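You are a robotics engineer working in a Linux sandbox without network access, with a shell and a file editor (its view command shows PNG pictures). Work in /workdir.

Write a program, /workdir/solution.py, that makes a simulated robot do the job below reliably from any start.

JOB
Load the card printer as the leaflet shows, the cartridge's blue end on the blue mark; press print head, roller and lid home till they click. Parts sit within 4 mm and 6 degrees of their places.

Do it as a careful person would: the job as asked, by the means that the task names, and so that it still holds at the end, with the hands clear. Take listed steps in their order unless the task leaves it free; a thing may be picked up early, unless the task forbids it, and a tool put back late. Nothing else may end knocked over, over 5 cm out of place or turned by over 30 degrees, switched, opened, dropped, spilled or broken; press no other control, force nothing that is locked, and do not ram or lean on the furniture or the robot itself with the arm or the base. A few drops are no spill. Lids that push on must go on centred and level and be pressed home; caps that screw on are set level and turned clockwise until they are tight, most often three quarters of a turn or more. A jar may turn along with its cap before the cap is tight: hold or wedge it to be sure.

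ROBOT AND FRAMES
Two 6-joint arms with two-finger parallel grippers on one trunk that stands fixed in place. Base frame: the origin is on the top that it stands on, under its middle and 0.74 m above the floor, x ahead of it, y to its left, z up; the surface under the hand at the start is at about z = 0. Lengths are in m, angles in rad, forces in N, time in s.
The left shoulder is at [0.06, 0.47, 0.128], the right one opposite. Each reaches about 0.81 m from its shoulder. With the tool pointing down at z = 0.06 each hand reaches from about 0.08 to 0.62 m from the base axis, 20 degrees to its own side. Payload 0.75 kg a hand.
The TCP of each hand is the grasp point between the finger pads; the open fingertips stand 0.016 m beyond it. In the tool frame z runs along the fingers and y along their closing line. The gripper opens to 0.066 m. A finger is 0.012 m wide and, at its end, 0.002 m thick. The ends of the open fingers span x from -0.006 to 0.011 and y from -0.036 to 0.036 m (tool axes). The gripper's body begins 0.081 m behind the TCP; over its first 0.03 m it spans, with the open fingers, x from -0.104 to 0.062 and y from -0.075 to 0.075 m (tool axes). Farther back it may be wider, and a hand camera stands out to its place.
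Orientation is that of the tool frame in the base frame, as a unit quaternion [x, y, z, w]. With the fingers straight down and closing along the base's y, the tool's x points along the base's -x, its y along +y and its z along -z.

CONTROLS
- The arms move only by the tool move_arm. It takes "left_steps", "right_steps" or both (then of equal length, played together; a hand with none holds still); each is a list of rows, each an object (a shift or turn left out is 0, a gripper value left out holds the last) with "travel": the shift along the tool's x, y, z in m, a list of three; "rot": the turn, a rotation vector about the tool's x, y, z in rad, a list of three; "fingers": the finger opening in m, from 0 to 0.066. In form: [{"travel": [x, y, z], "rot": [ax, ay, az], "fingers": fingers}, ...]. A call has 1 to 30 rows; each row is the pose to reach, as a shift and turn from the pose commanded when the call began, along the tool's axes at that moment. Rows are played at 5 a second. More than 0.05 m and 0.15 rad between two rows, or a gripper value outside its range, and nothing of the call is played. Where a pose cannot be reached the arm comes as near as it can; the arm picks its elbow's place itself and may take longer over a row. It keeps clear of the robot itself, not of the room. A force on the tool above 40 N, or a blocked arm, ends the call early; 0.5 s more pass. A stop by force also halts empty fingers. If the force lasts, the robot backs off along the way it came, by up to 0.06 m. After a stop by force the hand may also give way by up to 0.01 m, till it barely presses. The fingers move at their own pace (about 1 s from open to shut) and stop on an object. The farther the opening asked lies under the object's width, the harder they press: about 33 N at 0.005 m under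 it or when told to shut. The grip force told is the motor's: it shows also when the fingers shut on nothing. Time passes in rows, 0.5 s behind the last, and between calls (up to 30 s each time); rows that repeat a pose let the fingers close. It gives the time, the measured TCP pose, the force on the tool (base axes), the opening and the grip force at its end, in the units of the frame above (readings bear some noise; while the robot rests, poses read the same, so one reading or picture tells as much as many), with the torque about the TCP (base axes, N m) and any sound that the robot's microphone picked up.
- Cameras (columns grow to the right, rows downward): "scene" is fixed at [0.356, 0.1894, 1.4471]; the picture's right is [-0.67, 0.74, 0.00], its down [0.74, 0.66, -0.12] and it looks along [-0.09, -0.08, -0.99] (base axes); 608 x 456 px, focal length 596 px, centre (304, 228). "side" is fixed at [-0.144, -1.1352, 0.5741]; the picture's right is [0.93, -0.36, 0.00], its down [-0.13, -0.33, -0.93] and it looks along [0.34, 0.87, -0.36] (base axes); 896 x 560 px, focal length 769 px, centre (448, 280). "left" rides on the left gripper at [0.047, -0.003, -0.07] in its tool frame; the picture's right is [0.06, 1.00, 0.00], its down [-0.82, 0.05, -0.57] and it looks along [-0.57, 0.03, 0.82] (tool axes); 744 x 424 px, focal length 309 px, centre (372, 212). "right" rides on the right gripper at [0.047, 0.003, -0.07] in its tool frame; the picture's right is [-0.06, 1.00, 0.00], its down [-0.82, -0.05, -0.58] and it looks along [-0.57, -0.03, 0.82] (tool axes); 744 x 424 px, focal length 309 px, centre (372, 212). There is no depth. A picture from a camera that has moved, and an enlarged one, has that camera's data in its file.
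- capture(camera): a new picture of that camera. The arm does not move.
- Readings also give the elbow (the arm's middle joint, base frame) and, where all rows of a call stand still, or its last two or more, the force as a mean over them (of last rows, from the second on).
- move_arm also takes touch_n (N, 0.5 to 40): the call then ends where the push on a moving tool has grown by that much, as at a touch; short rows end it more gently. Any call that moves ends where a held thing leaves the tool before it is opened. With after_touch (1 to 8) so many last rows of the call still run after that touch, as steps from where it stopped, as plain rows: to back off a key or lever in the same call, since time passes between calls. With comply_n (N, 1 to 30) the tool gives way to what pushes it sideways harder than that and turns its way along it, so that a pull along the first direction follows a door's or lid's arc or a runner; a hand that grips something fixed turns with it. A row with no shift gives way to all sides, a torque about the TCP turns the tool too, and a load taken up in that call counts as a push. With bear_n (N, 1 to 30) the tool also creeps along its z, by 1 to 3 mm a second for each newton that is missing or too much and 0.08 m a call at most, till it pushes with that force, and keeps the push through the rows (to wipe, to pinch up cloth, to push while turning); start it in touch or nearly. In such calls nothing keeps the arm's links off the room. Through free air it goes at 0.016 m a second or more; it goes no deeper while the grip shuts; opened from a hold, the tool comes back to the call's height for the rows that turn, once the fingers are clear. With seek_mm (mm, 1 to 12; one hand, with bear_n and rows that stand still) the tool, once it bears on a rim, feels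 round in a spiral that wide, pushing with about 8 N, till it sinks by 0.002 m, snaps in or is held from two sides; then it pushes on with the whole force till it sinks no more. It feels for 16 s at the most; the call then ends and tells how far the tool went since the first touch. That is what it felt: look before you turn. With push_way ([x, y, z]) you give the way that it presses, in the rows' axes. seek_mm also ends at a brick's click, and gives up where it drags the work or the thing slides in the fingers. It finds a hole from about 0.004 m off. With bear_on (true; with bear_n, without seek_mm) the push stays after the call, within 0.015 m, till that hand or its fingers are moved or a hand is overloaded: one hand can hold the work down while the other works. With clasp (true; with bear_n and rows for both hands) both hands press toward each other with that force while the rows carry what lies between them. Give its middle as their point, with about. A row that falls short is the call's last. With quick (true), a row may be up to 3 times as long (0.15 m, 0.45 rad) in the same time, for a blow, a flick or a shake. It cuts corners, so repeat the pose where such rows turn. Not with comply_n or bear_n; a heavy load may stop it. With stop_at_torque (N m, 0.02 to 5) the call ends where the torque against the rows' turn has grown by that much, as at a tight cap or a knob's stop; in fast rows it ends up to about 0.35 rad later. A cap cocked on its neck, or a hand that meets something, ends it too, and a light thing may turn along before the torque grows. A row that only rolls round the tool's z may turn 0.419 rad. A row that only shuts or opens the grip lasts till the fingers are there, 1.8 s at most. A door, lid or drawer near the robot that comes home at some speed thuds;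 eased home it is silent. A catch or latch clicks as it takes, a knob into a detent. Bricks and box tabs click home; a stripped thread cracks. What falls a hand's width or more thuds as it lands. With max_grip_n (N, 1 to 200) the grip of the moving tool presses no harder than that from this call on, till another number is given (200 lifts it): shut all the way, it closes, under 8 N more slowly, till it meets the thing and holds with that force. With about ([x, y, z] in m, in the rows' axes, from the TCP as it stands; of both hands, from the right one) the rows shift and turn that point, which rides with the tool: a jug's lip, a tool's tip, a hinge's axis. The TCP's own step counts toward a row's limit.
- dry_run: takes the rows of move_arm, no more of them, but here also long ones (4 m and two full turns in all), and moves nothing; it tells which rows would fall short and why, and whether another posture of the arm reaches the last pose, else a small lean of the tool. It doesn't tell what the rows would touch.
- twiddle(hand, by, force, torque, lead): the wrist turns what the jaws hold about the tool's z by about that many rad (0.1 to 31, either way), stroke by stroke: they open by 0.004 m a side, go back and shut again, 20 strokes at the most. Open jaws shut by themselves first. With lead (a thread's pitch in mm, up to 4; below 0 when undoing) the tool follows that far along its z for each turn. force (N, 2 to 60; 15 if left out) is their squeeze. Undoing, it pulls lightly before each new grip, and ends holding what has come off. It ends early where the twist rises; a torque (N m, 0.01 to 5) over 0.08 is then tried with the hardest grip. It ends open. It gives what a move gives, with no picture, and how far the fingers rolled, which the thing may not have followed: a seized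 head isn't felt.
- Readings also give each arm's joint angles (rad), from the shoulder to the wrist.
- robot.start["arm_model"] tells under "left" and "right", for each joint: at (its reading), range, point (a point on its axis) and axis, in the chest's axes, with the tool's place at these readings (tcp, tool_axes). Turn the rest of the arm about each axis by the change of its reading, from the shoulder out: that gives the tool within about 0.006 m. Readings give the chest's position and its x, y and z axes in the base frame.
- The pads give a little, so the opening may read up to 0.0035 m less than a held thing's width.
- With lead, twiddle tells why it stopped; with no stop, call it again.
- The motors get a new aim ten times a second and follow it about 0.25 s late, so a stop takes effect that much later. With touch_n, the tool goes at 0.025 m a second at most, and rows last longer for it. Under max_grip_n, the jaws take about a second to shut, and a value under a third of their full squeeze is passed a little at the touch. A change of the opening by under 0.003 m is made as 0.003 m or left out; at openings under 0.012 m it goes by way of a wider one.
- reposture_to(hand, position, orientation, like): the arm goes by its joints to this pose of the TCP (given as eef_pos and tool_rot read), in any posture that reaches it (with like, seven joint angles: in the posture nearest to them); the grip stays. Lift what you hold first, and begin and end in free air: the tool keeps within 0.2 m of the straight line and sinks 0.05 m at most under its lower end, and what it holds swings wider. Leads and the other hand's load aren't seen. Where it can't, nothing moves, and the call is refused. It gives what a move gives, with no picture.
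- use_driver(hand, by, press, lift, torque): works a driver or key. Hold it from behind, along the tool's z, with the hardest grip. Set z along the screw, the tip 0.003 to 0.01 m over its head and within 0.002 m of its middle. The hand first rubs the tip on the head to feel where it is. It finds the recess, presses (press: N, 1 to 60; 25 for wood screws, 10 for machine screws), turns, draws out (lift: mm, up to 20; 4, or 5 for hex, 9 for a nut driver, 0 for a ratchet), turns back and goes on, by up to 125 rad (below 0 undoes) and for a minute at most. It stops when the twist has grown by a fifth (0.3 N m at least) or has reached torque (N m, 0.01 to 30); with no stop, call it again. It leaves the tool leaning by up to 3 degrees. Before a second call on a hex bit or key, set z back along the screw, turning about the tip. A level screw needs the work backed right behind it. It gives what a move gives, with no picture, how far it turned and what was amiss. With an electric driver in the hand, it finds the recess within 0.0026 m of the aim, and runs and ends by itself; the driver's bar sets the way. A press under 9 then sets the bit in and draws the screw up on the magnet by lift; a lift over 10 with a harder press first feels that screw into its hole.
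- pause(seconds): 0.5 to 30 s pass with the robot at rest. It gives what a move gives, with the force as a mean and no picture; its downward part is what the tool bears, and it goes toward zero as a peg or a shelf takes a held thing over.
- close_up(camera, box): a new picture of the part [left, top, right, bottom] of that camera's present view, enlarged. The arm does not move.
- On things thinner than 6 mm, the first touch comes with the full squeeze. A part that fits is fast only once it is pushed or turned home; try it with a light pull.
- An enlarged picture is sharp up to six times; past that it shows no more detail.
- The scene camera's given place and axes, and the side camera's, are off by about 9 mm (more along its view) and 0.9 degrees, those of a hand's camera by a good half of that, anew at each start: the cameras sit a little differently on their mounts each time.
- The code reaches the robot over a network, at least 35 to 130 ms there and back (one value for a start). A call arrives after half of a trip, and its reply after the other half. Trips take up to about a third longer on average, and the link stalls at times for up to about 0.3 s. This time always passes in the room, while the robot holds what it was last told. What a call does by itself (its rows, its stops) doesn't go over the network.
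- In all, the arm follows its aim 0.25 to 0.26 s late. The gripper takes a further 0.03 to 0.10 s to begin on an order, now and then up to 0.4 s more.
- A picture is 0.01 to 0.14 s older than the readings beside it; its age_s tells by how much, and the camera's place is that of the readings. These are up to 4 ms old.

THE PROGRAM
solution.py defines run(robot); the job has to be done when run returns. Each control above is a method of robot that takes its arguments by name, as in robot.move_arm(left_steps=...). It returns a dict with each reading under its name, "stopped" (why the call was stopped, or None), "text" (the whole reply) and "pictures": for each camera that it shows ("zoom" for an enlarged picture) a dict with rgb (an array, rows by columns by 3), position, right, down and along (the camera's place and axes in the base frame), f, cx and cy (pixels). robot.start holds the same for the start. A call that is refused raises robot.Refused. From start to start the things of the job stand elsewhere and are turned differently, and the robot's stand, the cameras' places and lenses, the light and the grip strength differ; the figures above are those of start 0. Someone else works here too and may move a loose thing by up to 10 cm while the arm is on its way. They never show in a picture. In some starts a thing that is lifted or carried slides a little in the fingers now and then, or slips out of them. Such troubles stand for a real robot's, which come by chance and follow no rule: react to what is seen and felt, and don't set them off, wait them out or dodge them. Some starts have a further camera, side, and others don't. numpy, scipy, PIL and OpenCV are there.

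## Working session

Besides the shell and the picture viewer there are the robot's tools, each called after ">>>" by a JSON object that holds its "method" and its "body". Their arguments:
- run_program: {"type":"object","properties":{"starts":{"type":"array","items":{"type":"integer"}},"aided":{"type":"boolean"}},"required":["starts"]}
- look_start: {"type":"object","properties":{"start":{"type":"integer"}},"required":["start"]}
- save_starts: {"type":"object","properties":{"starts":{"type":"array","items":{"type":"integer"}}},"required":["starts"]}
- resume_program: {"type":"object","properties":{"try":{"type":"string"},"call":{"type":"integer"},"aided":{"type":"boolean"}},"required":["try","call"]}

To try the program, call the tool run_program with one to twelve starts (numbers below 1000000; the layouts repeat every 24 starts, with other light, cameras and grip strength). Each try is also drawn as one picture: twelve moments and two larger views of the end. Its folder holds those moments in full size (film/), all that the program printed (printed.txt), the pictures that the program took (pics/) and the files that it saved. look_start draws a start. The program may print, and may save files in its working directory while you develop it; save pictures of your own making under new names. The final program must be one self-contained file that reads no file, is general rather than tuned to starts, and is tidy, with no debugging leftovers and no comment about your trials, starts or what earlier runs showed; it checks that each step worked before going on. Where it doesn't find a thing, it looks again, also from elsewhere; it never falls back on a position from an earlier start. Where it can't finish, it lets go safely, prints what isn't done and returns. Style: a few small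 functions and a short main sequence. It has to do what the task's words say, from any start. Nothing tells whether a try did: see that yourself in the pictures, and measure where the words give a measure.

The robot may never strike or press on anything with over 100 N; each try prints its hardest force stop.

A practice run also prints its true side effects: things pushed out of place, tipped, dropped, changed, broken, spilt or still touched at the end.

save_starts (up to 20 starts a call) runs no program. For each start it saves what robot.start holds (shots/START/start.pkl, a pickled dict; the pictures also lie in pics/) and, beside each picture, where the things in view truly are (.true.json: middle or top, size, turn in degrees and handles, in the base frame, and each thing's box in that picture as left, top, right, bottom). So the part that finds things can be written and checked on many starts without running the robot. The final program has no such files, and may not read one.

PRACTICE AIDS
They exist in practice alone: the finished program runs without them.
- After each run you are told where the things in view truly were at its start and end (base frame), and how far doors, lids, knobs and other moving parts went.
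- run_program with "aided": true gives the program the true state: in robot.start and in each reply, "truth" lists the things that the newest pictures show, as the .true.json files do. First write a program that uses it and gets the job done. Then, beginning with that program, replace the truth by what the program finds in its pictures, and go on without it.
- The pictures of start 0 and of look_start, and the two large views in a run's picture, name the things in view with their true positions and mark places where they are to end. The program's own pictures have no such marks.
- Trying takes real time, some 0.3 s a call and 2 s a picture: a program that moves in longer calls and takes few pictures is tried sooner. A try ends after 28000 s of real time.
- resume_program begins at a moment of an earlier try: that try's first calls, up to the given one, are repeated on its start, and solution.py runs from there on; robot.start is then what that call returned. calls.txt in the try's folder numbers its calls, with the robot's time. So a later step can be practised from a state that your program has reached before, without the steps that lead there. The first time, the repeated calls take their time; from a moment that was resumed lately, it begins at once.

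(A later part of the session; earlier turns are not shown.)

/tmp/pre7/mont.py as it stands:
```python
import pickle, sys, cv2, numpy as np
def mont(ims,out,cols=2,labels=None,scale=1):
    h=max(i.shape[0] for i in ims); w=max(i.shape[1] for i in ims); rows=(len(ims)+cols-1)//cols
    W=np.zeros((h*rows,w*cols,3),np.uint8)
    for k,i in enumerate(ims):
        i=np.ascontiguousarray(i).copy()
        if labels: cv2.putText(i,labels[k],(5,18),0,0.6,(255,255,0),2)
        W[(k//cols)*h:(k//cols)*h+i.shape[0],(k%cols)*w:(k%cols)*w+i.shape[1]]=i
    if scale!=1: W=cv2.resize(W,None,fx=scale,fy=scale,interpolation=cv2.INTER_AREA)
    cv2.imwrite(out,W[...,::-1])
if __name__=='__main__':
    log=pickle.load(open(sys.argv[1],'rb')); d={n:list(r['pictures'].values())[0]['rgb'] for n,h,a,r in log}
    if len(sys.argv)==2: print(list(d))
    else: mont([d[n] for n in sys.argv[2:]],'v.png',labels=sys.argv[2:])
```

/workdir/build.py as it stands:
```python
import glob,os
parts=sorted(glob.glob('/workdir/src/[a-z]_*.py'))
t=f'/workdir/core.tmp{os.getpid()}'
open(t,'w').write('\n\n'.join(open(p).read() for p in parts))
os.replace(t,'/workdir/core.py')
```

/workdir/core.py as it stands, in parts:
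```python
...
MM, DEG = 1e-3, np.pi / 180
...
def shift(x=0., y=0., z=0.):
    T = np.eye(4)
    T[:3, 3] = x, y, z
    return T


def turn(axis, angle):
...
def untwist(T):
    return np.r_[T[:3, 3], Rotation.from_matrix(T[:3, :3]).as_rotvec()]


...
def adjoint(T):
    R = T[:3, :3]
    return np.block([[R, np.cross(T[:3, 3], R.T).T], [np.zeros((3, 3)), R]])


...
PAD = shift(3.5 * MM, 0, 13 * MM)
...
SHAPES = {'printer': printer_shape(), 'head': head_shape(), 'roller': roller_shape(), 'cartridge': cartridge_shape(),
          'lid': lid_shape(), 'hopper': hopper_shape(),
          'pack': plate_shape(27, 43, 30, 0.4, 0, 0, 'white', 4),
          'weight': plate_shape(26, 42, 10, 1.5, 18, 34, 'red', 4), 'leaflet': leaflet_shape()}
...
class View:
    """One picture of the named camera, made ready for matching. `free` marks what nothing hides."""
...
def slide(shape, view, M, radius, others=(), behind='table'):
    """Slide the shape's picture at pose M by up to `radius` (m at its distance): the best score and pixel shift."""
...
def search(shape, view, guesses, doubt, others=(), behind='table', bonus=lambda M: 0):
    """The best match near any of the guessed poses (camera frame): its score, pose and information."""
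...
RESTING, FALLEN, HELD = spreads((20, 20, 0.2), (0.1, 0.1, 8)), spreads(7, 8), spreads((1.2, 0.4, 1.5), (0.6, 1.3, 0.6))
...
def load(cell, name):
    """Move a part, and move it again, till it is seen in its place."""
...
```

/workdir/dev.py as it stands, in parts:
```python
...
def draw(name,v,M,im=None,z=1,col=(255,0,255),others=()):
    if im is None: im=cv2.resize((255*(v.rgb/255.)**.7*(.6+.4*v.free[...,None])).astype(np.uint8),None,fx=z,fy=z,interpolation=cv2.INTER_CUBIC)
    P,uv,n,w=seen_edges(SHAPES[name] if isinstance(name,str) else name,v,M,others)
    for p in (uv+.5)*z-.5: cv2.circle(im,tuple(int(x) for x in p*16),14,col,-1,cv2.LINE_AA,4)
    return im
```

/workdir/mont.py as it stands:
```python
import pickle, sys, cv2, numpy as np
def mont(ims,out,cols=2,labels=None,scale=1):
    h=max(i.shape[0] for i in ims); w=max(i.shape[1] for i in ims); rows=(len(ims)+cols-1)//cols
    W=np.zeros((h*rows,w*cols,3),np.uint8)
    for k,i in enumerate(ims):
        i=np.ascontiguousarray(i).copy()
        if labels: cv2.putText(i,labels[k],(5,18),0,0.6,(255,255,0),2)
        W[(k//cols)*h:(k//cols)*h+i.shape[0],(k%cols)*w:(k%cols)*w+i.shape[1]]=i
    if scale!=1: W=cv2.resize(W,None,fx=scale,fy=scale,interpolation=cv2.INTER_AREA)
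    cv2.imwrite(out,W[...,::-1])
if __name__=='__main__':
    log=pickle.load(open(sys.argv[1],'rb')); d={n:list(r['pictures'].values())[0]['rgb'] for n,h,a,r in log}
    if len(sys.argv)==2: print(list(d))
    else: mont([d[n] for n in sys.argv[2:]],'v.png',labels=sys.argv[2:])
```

```bash
cd /workdir && cat src/c_vision.py && grep -n "hopper" -A12 src/b_shapes.py | head -120
```

```text
# ---------------------------------------------------------------- finding things in pictures

class View:
    """One picture of the named camera, made ready for matching. `free` marks what nothing hides."""

    def __init__(self, camera, rgb, f, centre, up, table, free=None):
        self.camera, self.rgb, self.f, self.centre, self.up, self.table = camera, rgb, f, np.array(centre), up, table
        self.free = np.ones(rgb.shape[:2], np.uint8) if free is None else free
        self.smooth = cv2.GaussianBlur(rgb.astype(np.float32), (0, 0), 0.7)
        self.tone, self.smaller = np.sqrt(self.smooth / 255 + 0.02), {}

    def colours(self):
        """For each colour, a map of how well the pixels agree with it; the table's colour sets the white balance."""
        smooth, table = self.smooth, self.table
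        gains = np.array([0.87, 1, 0.89]) * table[1] / table
        glare = (smooth.max(2) > 232) & (smooth.min(2) > np.clip(1.2 * table[2], 195, 235))
        r, g, b = np.log(np.where(glare[..., None], 255, smooth * gains) + 10).transpose(2, 0, 1)
        cues = (r - g, g - b, (r + g + b) / 3 - np.log(0.92 * table[1] + 10))
        colours = np.ones((BEHIND + 1,) + g.shape, np.float32)
        for layer, bounds in zip(colours, COLOURS.values()):
            for cue, (low, high), soft in zip(cues, bounds, (0.07, 0.07, 0.25)):
                layer *= np.clip(0.7 + np.minimum(cue - low, high - cue) / soft, 0, 1)
        return colours

    def afresh(self, table):
        """This view without its large maps, which are made again for that table colour when they are needed."""
        return View(self.camera, self.rgb, self.f, self.centre, self.up, table, self.free)

    def grid(self, step):
        h, w = self.free.shape
        return np.mgrid[step // 2:w:step, step // 2:h:step].T.astype(float)

    def ground(self, uv, pose):
        """Where the rays through these pixels meet the table's plane, if the camera is at that pose."""
        rays = self.rays(uv) @ pose[:3, :3].T
        return pose[:3, 3] - rays * pose[2, 3] / rays[:, 2:].clip(None, -0.01)

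    def pixels(self, points):
        return self.centre + self.f * points[..., :2] / np.maximum(points[..., 2:], 1e-3)

    def rays(self, uv):
        return np.concatenate([(uv - self.centre) / self.f, np.ones_like(uv[..., :1])], -1)

    def at(self, uv):
        h, w = self.free.shape
        return np.round(uv[..., 1]).astype(int).clip(0, h - 1), np.round(uv[..., 0]).astype(int).clip(0, w - 1)

    def shows(self, uv, hidden_too=False):
        inside = (uv > 2).all(-1) & (uv < np.array(self.free.shape[::-1]) - 3).all(-1)
        return inside & (hidden_too | (self.free[self.at(uv)] > 0))

    def blank(self, points, grow=3):
        """Mark the outline of these points (camera frame) as hidden."""
        ahead, behind = points[points[:, 2] > 0.005], points[points[:, 2] <= 0.005]
        if len(ahead) == 0:
            return
        cuts = [a + (b - a) * (a[2] - 0.005) / (a[2] - b[2]) for a in ahead for b in behind]
        hull = cv2.convexHull(self.pixels(np.array([*ahead, *cuts])).clip(-30000, 30000).astype(np.int32))
        cv2.fillConvexPoly(self.free, hull, 0)
        cv2.polylines(self.free, [hull], True, 0, 2 * grow)

    def shrunk(self, k):
        """This view at 1/k of its size, with a map of edges for each of eight directions."""
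        if k not in self.smaller:
            h, w = np.array(self.free.shape) // k
            rgb, free = (cv2.resize(a[:h * k, :w * k], (w, h), interpolation=cv2.INTER_AREA)
                         for a in (self.rgb, self.free))
            small = View(self.camera, rgb, self.f / k, (self.centre + 0.5) / k - 0.5, self.up, self.table, free)
            gx, gy = cv2.Sobel(small.tone, -1, 1, 0) / 4, cv2.Sobel(small.tone, -1, 0, 1) / 4
            slopes = [norm(gx * np.cos(a) + gy * np.sin(a), axis=2) for a in np.arange(8) * np.pi / 8]
            clear = [(slopes[i] - slopes[i - 4] - 0.01).clip(0).astype(np.float32) for i in range(8)]
            small.edges = [cv2.GaussianBlur(cv2.dilate(g / (g + 0.04), np.ones((3, 3))), (0, 0), 0.8) for g in clear]
            self.smaller[k] = small
        return self.smaller[k]


def seen_edges(shape, view, M, others=(), whole=False):
    """The shape's edge points that show at pose M (camera frame): points, pixels, normals, weights."""
    eye = inv(M)[:3, 3]
    points, sharp, along, weight = shape.outline(eye)
    ahead = apply(M, points)
    uv = view.pixels(ahead)
    k = np.flatnonzero((weight > 0) & (ahead[:, 2] > 0.02) & (whole | view.shows(uv)))
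    k = k[shape.cast(eye, sharp[k], -0.25 * MM)[0] > 1]
    for other, B in others:
        k = k[other.cast(inv(B)[:3, 3], apply(inv(B), ahead[k]), MM)[0] > 1]
    step = unit(view.pixels(apply(M, points[k] + along[k] * MM)) - uv[k])
    return points[k], uv[k], step[:, ::-1] * [-1, 1], weight[k]


def shown(shape, view, M, others):
    """The share of a shape's edges that the view should show if it is at M."""
    if not view.shows(view.pixels(apply(M, shape.edges[::5, :3])), True).any():
        return 0.
    return seen_edges(shape, view, M, others)[3].sum() / (seen_edges(shape, view, M, (), True)[3].sum() + 1)


def tints_at(shape, view, M, uv, grow=0.):
    """The colours due at these pixels; a steep white face takes on the colour of what is around it."""
    _, tints, axes = shape.cast(inv(M)[:3, 3], apply(inv(M), view.rays(uv)), grow)
    return np.where((tints == TINT['white']) & (abs(view.up @ M[:3, :3])[axes] < 0.4), ANY, tints)


def edge_candidates(shape, view, M, uv, normal, reach):
    """Across each edge point: the offsets (pixels) of the likeliest edges in the picture, and how likely they are."""
    steps = np.arange(-reach - 2, reach + 3)
    line = uv[:, None] + steps[:, None] * normal[:, None]
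    beside = normal[:, None, ::-1] * [2, -2]
    tone = sum(cv2.remap(view.tone, (line + k * beside).astype(np.float32), None, cv2.INTER_LINEAR,
                         borderMode=cv2.BORDER_REPLICATE) for k in (-1, 0, 1)) / 3
    slope = norm(tone[:, 2:] - tone[:, :-2], axis=2)
    before, here, after = slope[:, :-2], slope[:, 1:-1], slope[:, 2:]
    peak = (here >= before) & (here > after)
    offsets = steps[2:-2] + peak * 0.5 * (after - before) / np.maximum(2 * here - before - after, 1e-6)
    a, b = (tints_at(shape, view, M, uv + k * normal)[:, None] for k in (-2, 2))
    rows, columns = view.at(line)
    like_a, like_b = view.colours[a, rows, columns], view.colours[b, rows, columns]
    side_a = np.where((a >= ANY) & (b < ANY), 1 - 0.8 * like_b[:, :-4], like_a[:, :-4])
    side_b = np.where((b >= ANY) & (a < ANY), 1 - 0.8 * like_a[:, 4:], like_b[:, 4:])
    likely = peak * ((here - 0.012) / (here + 0.03)).clip(0) * (0.35 + 0.65 * side_a) * (0.35 + 0.65 * side_b)
    best = np.argsort(-likely, axis=1)[:, :5]
    return np.take_along_axis(offsets, best, 1), np.take_along_axis(likely, best, 1), np.where(a == b, 0.5, 1)[:, 0]


def fit(shape, view, M, prior, doubt, others, reaches):
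    """Lay the shape's edges on the picture's, from pose M (camera frame); `doubt` is the covariance of the prior pose.

    Gives the pose, a score and the information that the picture holds on the pose.
    """
    stiff, random = inv(doubt), np.random.default_rng(0)
    for reach in reaches:
        points, uv, normal, weight = seen_edges(shape, view, M, others)
        if len(points) < 12:
            return M, 0., 0 * stiff
        offsets, likely, worth = edge_candidates(shape, view, M, uv, normal, reach)
        weight = weight * worth
        ahead = apply(M, points)
        push = np.c_[normal, -(normal * ahead[:, :2]).sum(1) / ahead[:, 2]] * view.f / ahead[:, 2:] @ M[:3, :3]
        J, away = np.c_[push, np.cross(points, push)], untwist(inv(prior) @ M)
        weight *= min(1, 60 / weight.sum())
        spread = np.linalg.cholesky(inv(J.T @ J / len(J) * 6 / (0.45 * reach) ** 2 + stiff))
        x = random.normal(size=(40 if reach > 3 else 1, 6)) @ spread.T
        x[0] = 0
        for blur in np.r_[np.geomspace(max(0.25 * reach, 0.8), 0.8, 7), 0.8]:
            match = likely * np.exp(-0.5 * ((offsets - (x @ J.T)[..., None]) / blur) ** 2)
            share = weight[:, None] * match / (match.sum(2, keepdims=True) + 0.15) / blur ** 2
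            H = (J.T * share.sum(2)[:, None]) @ J + stiff
            x = np.linalg.solve(H, ((share * offsets).sum(2) @ J - stiff @ away)[..., None])[..., 0]
        best = np.argmax(0.5 * np.log(match.sum(2) + 0.15) @ weight - 0.5 * ((x + away) @ stiff * (x + away)).sum(1))
        M = M @ twist(x[best])
    return M, match[best].max(1) @ weight / weight.sum(), H[best] - stiff


def apparent_size(shape, view, M):
    return min(norm(np.diff(shape.bounds(), axis=0)) * view.f / norm(apply(M, shape.bounds().mean(0))), 500)


def slide(shape, view, M, radius, others=(), behind='table'):
    """Slide the shape's picture at pose M by up to `radius` (m at its distance): the best score and pixel shift."""
    k = max(1, int(apparent_size(shape, view, M) / 70))
    small = view.shrunk(k)
    r = int(min(radius * small.f / max(apply(M, shape.bounds().mean(0))[2], 0.05), 60)) + 1
    _, uv, normal, weight = seen_edges(shape, small, M, others, True)
    near = np.flatnonzero((uv > -r).all(1) & (uv < np.array(small.free.shape[::-1]) + r).all(1))
    uv, normal, weight = (a[near[::1 + len(near) // 300]] for a in (uv, normal, weight))
    if len(uv) < 12:
        return -1., np.zeros(2)
    spots = np.vstack([uv + s * normal for s in (-2.5, 2.5)] + [uv[::2] + s * normal[::2] for s in (-7, 7)])
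    tints = tints_at(shape, small, M, spots)
    tints[tints == BEHIND] = TINT[behind]
    bins = np.round(np.arctan2(normal[:, 1], normal[:, 0]) / np.pi * 8).astype(int) % 8
    layers = [(small.edges[b], uv[bins == b], weight[bins == b] / weight.sum(), 0.3) for b in set(bins)]
    groups = set(tints) - {ANY}
    layers += [(small.colours[t], spots[tints == t], np.full((tints == t).sum(), 1 / (tints == t).sum() / len(groups)),
                0.5 if t == TINT[behind] else 0.25) for t in groups]
    low = np.floor(spots.min(0)).astype(int) - r - 1
    extent = tuple(int(v) for v in np.ceil(spots.max(0)).astype(int) + r + 2 - low)
    window = np.float32([[1, 0, -low[0]], [0, 1, -low[1]]])
    free = cv2.warpAffine(small.free, window, extent) > 0
    total = 0
    for layer, where, share, unseen in layers:
        layer = np.where(free, cv2.warpAffine(layer, window, extent), np.float32(unseen))
        for (u, v), s in zip(np.round(where).astype(int) - low - r, share.astype(np.float32)):
            total = total + s * layer[v:v + 2 * r + 1, u:u + 2 * r + 1]
    v, u = np.unravel_index(total.argmax(), total.shape)
    return total[v, u] / 2, k * np.array([u - r, v - r], float)


def nudged(shape, view, M, doubt, by):
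    """The likeliest pose whose picture lies `by` pixels from that of pose M."""
    middle = shape.bounds().mean(0)
    goal = view.pixels(apply(M, middle)) + by
    for _ in range(2):
        here = view.pixels(apply(M, middle))
        J = np.array([view.pixels(apply(M @ twist(x), middle)) - here for x in np.eye(6) * 1e-5]).T * 1e5
        M = M @ twist(doubt @ J.T @ np.linalg.solve(J @ doubt @ J.T + np.eye(2), goal - here))
    return M


def guesses_around(shape, M, doubt):
    """Poses near M, so spread that one of them looks like the true one but for a shift across the picture."""
    middle, steps = shift(*shape.bounds().mean(0)), np.zeros((4, 6))
    doubt, ahead = adjoint(inv(middle)) @ doubt @ adjoint(inv(middle)).T, (M @ middle)[:3, 3]
    steps[0, :3], steps[1:, 3:] = ahead @ M[:3, :3] / (0.08 * ahead @ ahead), np.eye(3) / (6 * DEG)
    variances, axes = np.linalg.eigh(steps @ doubt @ steps.T)
    grid = itertools.product(*(np.arange(-n, n + 1) for n in (1.5 * np.sqrt(variances)).astype(int)))
    return [M @ middle @ twist(doubt @ steps.T @ axes @ (k / variances)) @ inv(middle)
            for k in grid if np.square(k) @ (1 / variances) < 2.3]


def overlap(shape, view, M, seen, tints=range(BEHIND)):
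    """A function that tells how well the shape's faces of these colours, at a pose near M, cover the map `seen`."""
    outline = view.pixels(apply(M, shape.edges[:, :3])).clip(0, view.free.shape[::-1])
    step = apparent_size(shape, view, M) / 90
    uv = np.mgrid[tuple(slice(a - 40, b + 40, step) for a, b in zip(outline.min(0), outline.max(0)))].T
    uv = (uv + np.random.default_rng(0).uniform(0, step, uv.shape)).reshape(-1, 2)
    uv = uv[view.shows(uv)]
    seen = seen[view.at(uv)]

    def share(M):
        due = np.isin(tints_at(shape, view, M, uv, -0.4 * MM), tints)
        return seen @ due / (np.maximum(seen, due).sum() + 20)
    return share


def search(shape, view, guesses, doubt, others=(), behind='table', bonus=lambda M: 0):
    """The best match near any of the guessed poses (camera frame): its score, pose and information."""
    lever = adjoint(shift(*-shape.bounds().mean(0)))[:3]
    radius = 2 * np.sqrt(np.linalg.eigvalsh(lever @ doubt @ lever.T)[-1])
    slid = [(*slide(shape, view, M, radius, others, behind), M) for M in guesses]
    found = []
    for _, by, M in sorted(slid, key=lambda item: -item[0] - bonus(item[2]))[:3 + len(slid) // 40]:
        reach = int(np.clip(apparent_size(shape, view, M) / 18, 4, 14))
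        start = nudged(shape, view, M, doubt, by)
        M, edges, information = fit(shape, view, start, M, doubt, others, (reach, reach, 4, 3))
        found.append((0.5 * edges + 0.5 * slide(shape, view, M, 0, others, behind)[0], M, information))
    return max(found, key=lambda item: item[0] + bonus(item[1]))
173:def hopper_shape():
174-    s = Shape(4)
175-    s.block(span(31), span(47), (0, 3), 'grey', joined='yY')
176-    for g, k in itertools.product((-1, 1), (-1, 1)):
177-        s.block((28 * k, 31 * k), (22 * g, 47 * g), (0, 50), 'grey', joined='yY'[g > 0] + 'Z')
178-        s.block((30.3 * k, 31 * k), (22 * g, 47 * g), (50, 56), 'grey', joined='Xx'[k > 0] + 'z')
179-        s.edge((28 * k, 22 * g, 50), (28 * k, 44 * g, 50))
180-    for g in (-1, 1):
181-        s.block(span(31), (44 * g, 47 * g), (0, 50), 'grey', joined='Yy'[g > 0] + 'Z')
182-        s.block(span(31), (46.3 * g, 47 * g), (50, 56), 'grey', joined='Yy'[g > 0] + 'z')
183-        for z in (3, 50):
184-            s.edge((-28, 44 * g, z), (28, 44 * g, z))
185-    return s
--
216:          'lid': lid_shape(), 'hopper': hopper_shape(),
217-          'pack': plate_shape(27, 43, 30, 0.4, 0, 0, 'white', 4),
218-          'weight': plate_shape(26, 42, 10, 1.5, 18, 34, 'red', 4), 'leaflet': leaflet_shape()}
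219-
220-
221-def lying(name, T):
222-    """The pose of a thing that is turned as in T and touches the table at the origin."""
223-    R = shift(*-T[:3, 3]) @ T
224-    return shift(z=-min(apply(R, corners(*box.T / MM))[:, 2].min() for box in SHAPES[name].boxes)) @ R
225-
226-
227-# How a part may rest other than upright: the axis that it is turned about, by how much, and how rare that is.
228-USUAL, STEADY, SHAKY, LEANING = 0.03, 0.04, 0.06, 0.08
--
234:          'hopper': [(1, 90, STEADY), (0, 90, STEADY), (0, 180, SHAKY)], 'pack': [(1, 90, STEADY), (0, 90, STEADY)],
235-          'weight': [(1, 130, STEADY), (0, 135, STEADY), (1, 90, SHAKY), (0, 90, SHAKY), (0, 180, SHAKY)]}
236-RESTS = {name: [(EYE, 0)] + [(lying(name, turn(axis, a * DEG)), rarity) for axis, a, rarity in TIPPED.get(name, [])]
237-         for name in SHAPES} | {'leaflet': [(shift(z=0.133) @ turn(1, -60 * DEG), 0)]}
238-KEY_COLOUR = {'printer': [], 'leaflet': [], 'lid': ['slate'], 'cartridge': ['blue', 'orange'], 'weight': ['red'],
239:              'roller': ['yellow'], 'head': ['green'], 'pack': ['white'], 'hopper': ['grey', 'white']}
240-KEY_TINTS = {name: [TINT[colour] for colour in colours] for name, colours in KEY_COLOUR.items()}
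241-SMALL = 'head', 'roller'
242-ROOM = room_shape()
243-
244-
245-def twins(name, T):
246-    """The poses in which a thing is the same as at T: each part but the cartridge can be turned half round."""
247-    return [T] if name in ('cartridge', 'printer', 'leaflet') else [T, T @ turn(2, np.pi)]
248-
249-
250-def ways_to_lie(name, dropped):
251-    """Groups of poses at the origin: each rest by itself, and for a dropped part all others by their tilt."""
```

```bash
cd /workdir && python3 ov.py runs/033_start23 75 76 79 84 c=2 && cat ov.py mp.py
```

```text
import sys,cv2,glob,os
from mont import mont
# ov.py RUN n n n ... [crop=x0,y0,x1,y1] [s=scale] [c=cols] [raw]
a=sys.argv[2:]; o=dict(x.split('=') for x in a if '=' in x); ns=[int(x) for x in a if x.isdigit()]
ims=[cv2.imread(f'{sys.argv[1]}/o{n:03d}.jpg')[...,::-1] for n in ns]
if 'crop' in o: x0,y0,x1,y1=map(int,o['crop'].split(',')); ims=[i[y0:y1,x0:x1] for i in ims]
s=float(o.get('s',1)); ims=[cv2.resize(i,None,fx=s,fy=s,interpolation=cv2.INTER_CUBIC if s>1 else cv2.INTER_AREA) for i in ims]
if os.path.exists('v.png'): os.remove('v.png')
mont(ims,'v.png',int(o.get('c',2)),[str(n) for n in ns])
import sys,cv2,glob
from mont import mont
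d=sys.argv[1]; opts=dict(a.split('=') for a in sys.argv[2:] if '=' in a); ns=[a for a in sys.argv[2:] if '=' not in a]
fs=[glob.glob(f'{d}/pics/{int(n):03d}_*.png')[0] for n in ns]
mont([(255*(cv2.imread(f)[...,::-1]/255.)**.7).astype('uint8') for f in fs],'v.png',int(opts.get('c',3)),[f.split('/')[-1][:-4] for f in fs],float(opts.get('s',.6)))
```

View /workdir/v.png

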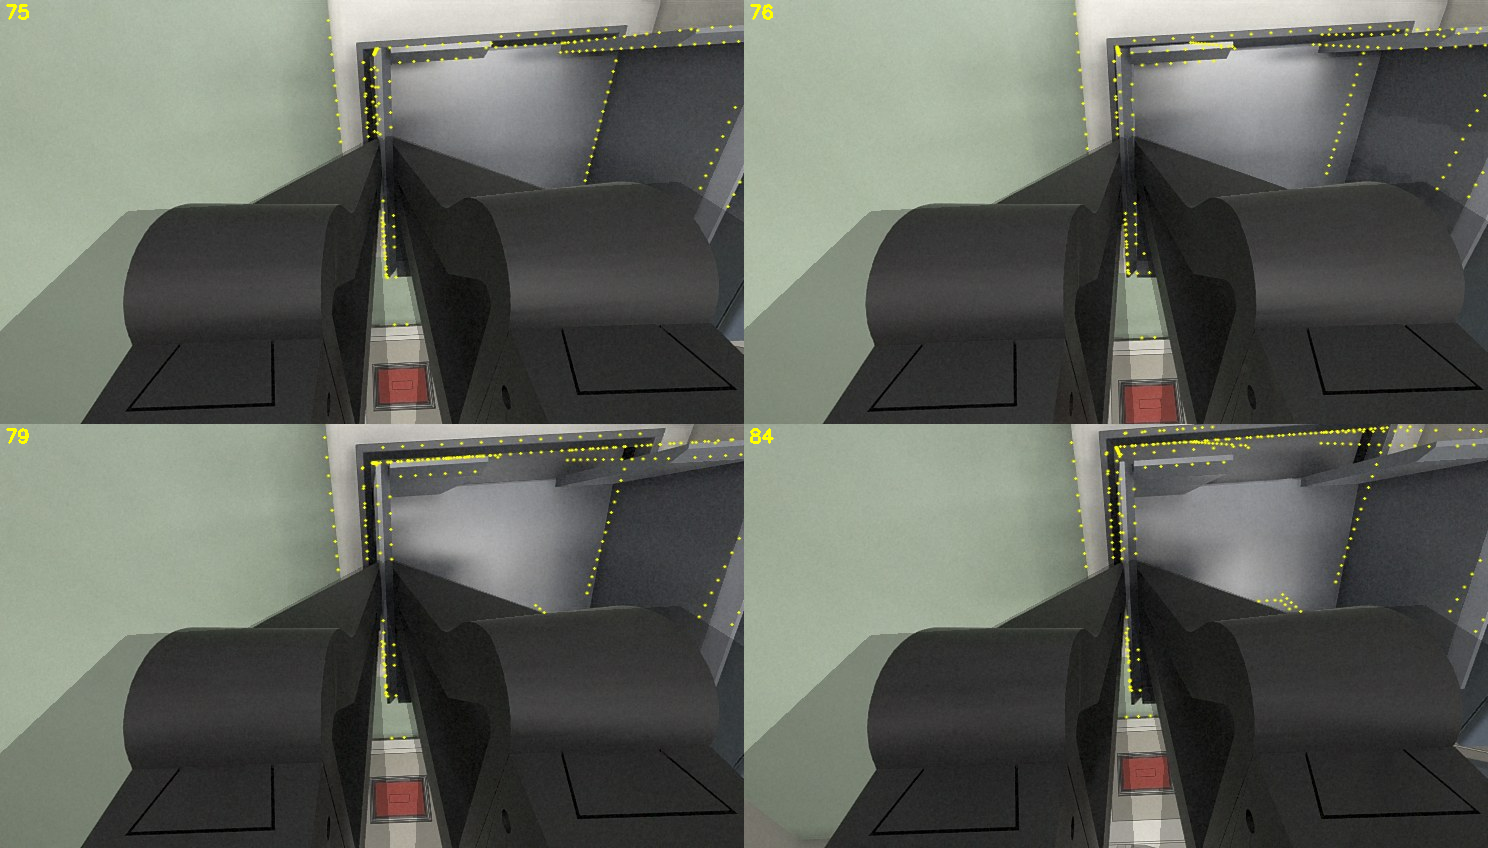

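```bash
cd /workdir && cat dev.py && sed -n 1,75p src/b_shapes.py && ls runs/*/held.pkl
```

```text
import pickle, json, time, os, sys
os.system('python3 /workdir/build.py')
sys.path.insert(0,'/workdir')
from core import *
from mont import mont
np.set_printoptions(precision=2,suppress=True,linewidth=200)
U=np.r_[[1e3]*3,[1/DEG]*3]
def table_colour(rgb, fallback):
    r, g, b = pixels = rgb[::3, ::3].reshape(-1, 3).T.astype(float)
    green = (g > .98 * r) & (g < 1.3 * r) & (g > 1.1 * b) & (g < 1.4 * b) & (g > 70) & (g < 245)
    return np.median(pixels[:, green], axis=1) if green.mean() > 0.06 else fallback
def rd(r,h):
    T=shift(*r[h+'_eef_pos']); T[:3,:3]=Rotation.from_quat(r[h+'_tool_rot']).as_matrix(); return T
def campose(pic):
    T=shift(*pic['position']); u,_,vt=np.linalg.svd(np.array([pic['right'],pic['down'],pic['along']]).T); T[:3,:3]=u@vt; return T
def mkview(pic,name='x'):
    v=View(name,pic['rgb'],pic['f'],(pic['cx']-.5,pic['cy']-.5),campose(pic)[2,:3],table_colour(pic['rgb'],np.array([136.,148,122]))); v.pose=campose(pic); return v
NAME={'ribbon cartridge':'cartridge','card hopper':'hopper','blank card pack':'pack','card weight':'weight','print head':'head','cleaning roller':'roller','printer lid':'lid','card printer':'printer','card printer leaflet':'leaflet'}
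def truth(things):
    out={}
    for t in things:
        n=NAME[t['name']]; y=t['yaw']*DEG
        out[n]=shift(*t['centre'])@(turn(2,y)@turn(1,np.pi/2) if t['tilt']>45 else turn(2,y+(0 if n in('head','roller') else np.pi/2)))@shift(z=-t['size'][2]/2)
    return out
def draw(name,v,M,im=None,z=1,col=(255,0,255),others=()):
    if im is None: im=cv2.resize((255*(v.rgb/255.)**.7*(.6+.4*v.free[...,None])).astype(np.uint8),None,fx=z,fy=z,interpolation=cv2.INTER_CUBIC)
    P,uv,n,w=seen_edges(SHAPES[name] if isinstance(name,str) else name,v,M,others)
    for p in (uv+.5)*z-.5: cv2.circle(im,tuple(int(x) for x in p*16),14,col,-1,cv2.LINE_AA,4)
    return im
# ---------------------------------------------------------------- what the things look like

# Bounds on log(red / green), log(green / blue) and log(brightness / the table's), after white balance.
COLOURS = {
    'table': ((-0.30, -0.05), (0.03, 0.28), (-0.9, 0.6)),
    'green': ((-3.0, -0.42), (0.18, 3.0), (-3, 3)),
    'yellow': ((-0.08, 0.33), (0.55, 4.0), (-3, 3)),
    'orange': ((0.32, 0.95), (0.38, 4.0), (-3, 3)),
    'red': ((0.45, 3.0), (-0.15, 0.36), (-3, 3)),
    'blue': ((-1.2, -0.2), (-2.0, -0.3), (-3, 3)),
    'slate': ((-0.36, -0.05), (-0.34, -0.08), (-1.5, 0.15)),
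    'white': ((-0.05, 0.12), (-0.1, 0.14), (-0.25, 3)),
    'grey': ((-0.09, 0.12), (-0.14, 0.08), (-1.6, 0.5)),
    'dark': ((-0.12, 0.12), (-0.16, 0.10), (-3, -0.3)),
}
ANY, BEHIND = len(COLOURS), len(COLOURS) + 1
TINT = {name: i for i, name in enumerate(COLOURS)} | {None: ANY}


def span(half, middle=0):
    return middle - half, middle + half


class Shape:
    """A thing as coloured boxes, with points every `pitch` along its edges. Sizes are given in mm."""

    def __init__(self, pitch):
        self.pitch, self.edges = pitch, np.zeros((0, 14))
        self.boxes, self.tints = np.zeros((0, 2, 3)), []

    def edge(self, a, b, faces=(0, 0, 1, 0, 0, 1), radius=0, weight=1):
        a, b = np.array(a, float), np.array(b, float)
        n = max(1, round(norm(b - a) / self.pitch))
        points = a + (0.04 + 0.92 * (np.arange(n)[:, None] + 0.5) / n) * (b - a)
        rest = np.tile(np.r_[unit(b - a), faces, radius * MM, weight], (n, 1))
        self.edges = np.vstack([self.edges, np.hstack([points * MM, rest])])

    def rectangle(self, x, y, z, weight=1):
        corners = [(x[0], y[0], z), (x[1], y[0], z), (x[1], y[1], z), (x[0], y[1], z)]
        for i in range(4):
            self.edge(corners[i - 1], corners[i], weight=weight)

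    def box(self, x, y, z, colour=None):
        self.boxes = np.concatenate([self.boxes, np.sort([x, y, z]).T[None] * MM])
        self.tints.append(TINT[colour])

    def block(self, x, y, z, colour=None, radius=0, joined='', weight=1):
        """A box with its edges, but for those of the faces in `joined` (x, y, z: low; X, Y, Z: high)."""
        self.box(x, y, z, colour)
        ends, axes = np.sort([x, y, z]), np.eye(3)
        for k, a, b in itertools.product(range(3), (0, 1), (0, 1)):
            i, j = (k + 1) % 3, (k + 2) % 3
            if 'xyzXYZ'[i + 3 * a] not in joined and 'xyzXYZ'[j + 3 * b] not in joined:
                p = axes[i] * ends[i, a] + axes[j] * ends[j, b]
                faces = np.r_[axes[i] * (2 * a - 1), axes[j] * (2 * b - 1)]
                self.edge(p + axes[k] * ends[k, 0], p + axes[k] * ends[k, 1], faces, radius, weight)

    def walls(self, y, hx, hy, thick, z, colour):
        for g in (-1, 1):
            self.box((g * hx, g * (hx + thick)), span(hy + thick, y), z, colour)
            self.box(span(hx + thick), (y + g * hy, y + g * (hy + thick)), z, colour)

    def socket(self, y, hx, hy, z, thick, colour):
        """A low frame with a bevel inside; z holds the heights of its foot, bevel and top."""
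        self.walls(y, hx, hy, thick, z[:2], colour)
        self.walls(y, hx + thick - 1, hy + thick - 1, 1, z[1:], colour)
        for grow, height, weight in ((0, z[0], 1), (0, z[1], 0.5), (thick, z[0], 1), (thick, z[2], 1)):
            self.rectangle(span(hx + grow), span(hy + grow, y), height, weight)

    def bounds(self):
        return np.array([self.boxes[:, 0].min(0), self.boxes[:, 1].max(0)])

    def outline(self, eye):
        """Edge points as seen from `eye`: on the rounded edge, on the sharp one, direction, weight."""
        sharp, along, n1, n2 = (self.edges[:, i:i + 3] for i in (0, 3, 6, 9))
runs/016_start2/held.pkl
runs/017_start0/held.pkl
runs/017_start1/held.pkl
runs/017_start3/held.pkl
runs/017_start4/held.pkl
runs/017_start5/held.pkl
runs/017_start6/held.pkl
runs/017_start7/held.pkl
runs/017_start8/held.pkl
runs/018_start1/held.pkl
runs/018_start2/held.pkl
runs/019_start0/held.pkl
runs/019_start10/held.pkl
runs/019_start11/held.pkl
runs/019_start3/held.pkl
runs/019_start4/held.pkl
runs/019_start5/held.pkl
runs/019_start6/held.pkl
runs/019_start7/held.pkl
runs/019_start8/held.pkl
runs/019_start9/held.pkl
runs/021_start24/held.pkl
runs/021_start25/held.pkl
runs/021_start26/held.pkl
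runs/021_start27/held.pkl
runs/021_start28/held.pkl
runs/021_start29/held.pkl
runs/030_start21/held.pkl
runs/030_start45/held.pkl
runs/030_start69/held.pkl
runs/030_start93/held.pkl
runs/033_start13/held.pkl
runs/033_start21/held.pkl
runs/033_start23/held.pkl
runs/033_start4/held.pkl
runs/033_start47/held.pkl
runs/033_start7/held.pkl
```

```bash
cd /workdir && export OMP_NUM_THREADS=1 && cat > hs1.py <<'E'
from dev import *
import glob
H=[h for h in pickle.load(open('runs/033_start23/held.pkl','rb')) if h['name']=='hopper']
ims=[]
shape=SHAPES['hopper']
for h in H:
    if h['k'] not in (75,79,84): continue
    v=View(h['cam'],h['rgb'],h['f'],h['centre'],h['up'],h['table'],h['free'])
    part=inv(PAD)@inv(h['tool']); pads=h['M']@inv(h['local'])@PAD
    doubt = adjoint(inv(part)) * HELD ** 2 @ adjoint(inv(part)).T
    res=[]
    for deg in range(-6,25,3):
        g=[pads@shift(x*MM,0,z*MM)@turn(1,deg*DEG)@part for x in (-4,0,4,8) for z in (-8,-4,0,4)]
        s,M,_=search(shape,v,g,doubt,(),None)
        sl=untwist(inv(pads)@M@inv(part))*U
        e=2*s-slide(shape,v,M,0,(),None)[0]
        res.append((s,M)); print(h['k'],h['true']['tilt'],deg,f'{s:.3f} edges {e:.3f}',sl)
    M=max(res,key=lambda r:r[0])[1]
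    ims.append(draw('hopper',v,M,z=2)[:560,640:])
mont(ims,'v.png',2)
E
python3 hs1.py
```

```text
75 0 -6 0.433 edges 0.254 [-3.2  -0.07 -1.22 -0.2  -5.98 -1.  ]
75 0 -3 0.488 edges 0.346 [-1.48 -0.09 -2.43 -0.1   0.31 -0.89]
75 0 0 0.501 edges 0.388 [ 0.1  -0.04 -4.93  0.69 -0.08  0.15]
75 0 3 0.502 edges 0.313 [-0.76  0.15  1.04  0.51  3.29  0.06]
75 0 6 0.505 edges 0.326 [0.01 0.08 0.77 0.54 5.75 0.1 ]
75 0 9 0.500 edges 0.309 [-0.54  0.15  4.31  0.51  5.94  0.06]
75 0 12 0.483 edges 0.274 [-1.92  0.2   3.89  0.52  8.24  0.1 ]
75 0 15 0.450 edges 0.238 [-3.38  0.17  2.15  0.49 11.03  0.13]
75 0 18 0.448 edges 0.248 [-6.15  0.06 -1.23  0.52 16.28  0.09]
75 0 21 0.446 edges 0.251 [-7.75 -0.49  3.28 -0.38 18.29 -0.12]
75 0 24 0.421 edges 0.227 [-8.35 -0.   -6.33  0.49 21.58  0.03]
79 10 -6 0.505 edges 0.386 [ 0.23  0.03 -4.43  0.54 -6.46 -0.03]
79 10 -3 0.458 edges 0.286 [ 5.16 -0.03 -4.29  0.69 -0.02 -0.  ]
79 10 0 0.436 edges 0.231 [ 3.03  0.03  4.58  0.74  1.09 -0.62]
79 10 3 0.499 edges 0.303 [ 2.79  0.01 -4.42  0.55  3.58  0.06]
79 10 6 0.485 edges 0.292 [ 1.27  0.4   1.08 -0.62  4.79 -0.32]
79 10 9 0.474 edges 0.253 [ 2.42 -0.26  3.06  0.21  8.26  0.55]
79 10 12 0.472 edges 0.262 [ 3.72 -0.28  0.12  0.08 10.71  0.59]
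79 10 15 0.449 edges 0.228 [ 1.45  0.27 -2.69  1.   14.69  0.73]
79 10 18 0.439 edges 0.219 [ 0.27  0.71 -3.58 -0.21 16.78  0.57]
79 10 21 0.428 edges 0.202 [-1.76 -0.26  3.69  0.06 19.63  0.72]
79 10 24 0.425 edges 0.218 [-5.23 -0.06 -8.37  0.36 23.02 -1.2 ]
84 14 -6 0.471 edges 0.333 [-1.21  0.11  0.11  0.44 -5.89 -0.2 ]
84 14 -3 0.462 edges 0.310 [-1.51  0.11  2.35  0.5  -5.91 -0.03]
84 14 0 0.433 edges 0.252 [ 3.89 -0.22  4.59  0.14 -0.63 -1.47]
84 14 3 0.429 edges 0.232 [ 2.88  0.11 -3.66  0.39  3.66  0.05]
84 14 6 0.503 edges 0.346 [ 5.7   0.21  4.58  0.53  5.9  -0.13]
84 14 9 0.517 edges 0.377 [ 6.33  0.08 -3.99  0.42  5.89 -0.13]
84 14 12 0.451 edges 0.256 [ 3.53  0.05 -4.86  0.37 10.28 -0.24]
84 14 15 0.424 edges 0.208 [ 0.85  0.09 -4.04  0.32 14.61 -0.22]
84 14 18 0.429 edges 0.218 [ 1.02  0.16 -1.82  0.36 14.1  -0.23]
84 14 21 0.419 edges 0.218 [-3.02  0.18 -0.29  0.47 20.71 -0.26]
84 14 24 0.413 edges 0.210 [-4.95  0.25  2.85  0.44 24.21 -0.18]
```

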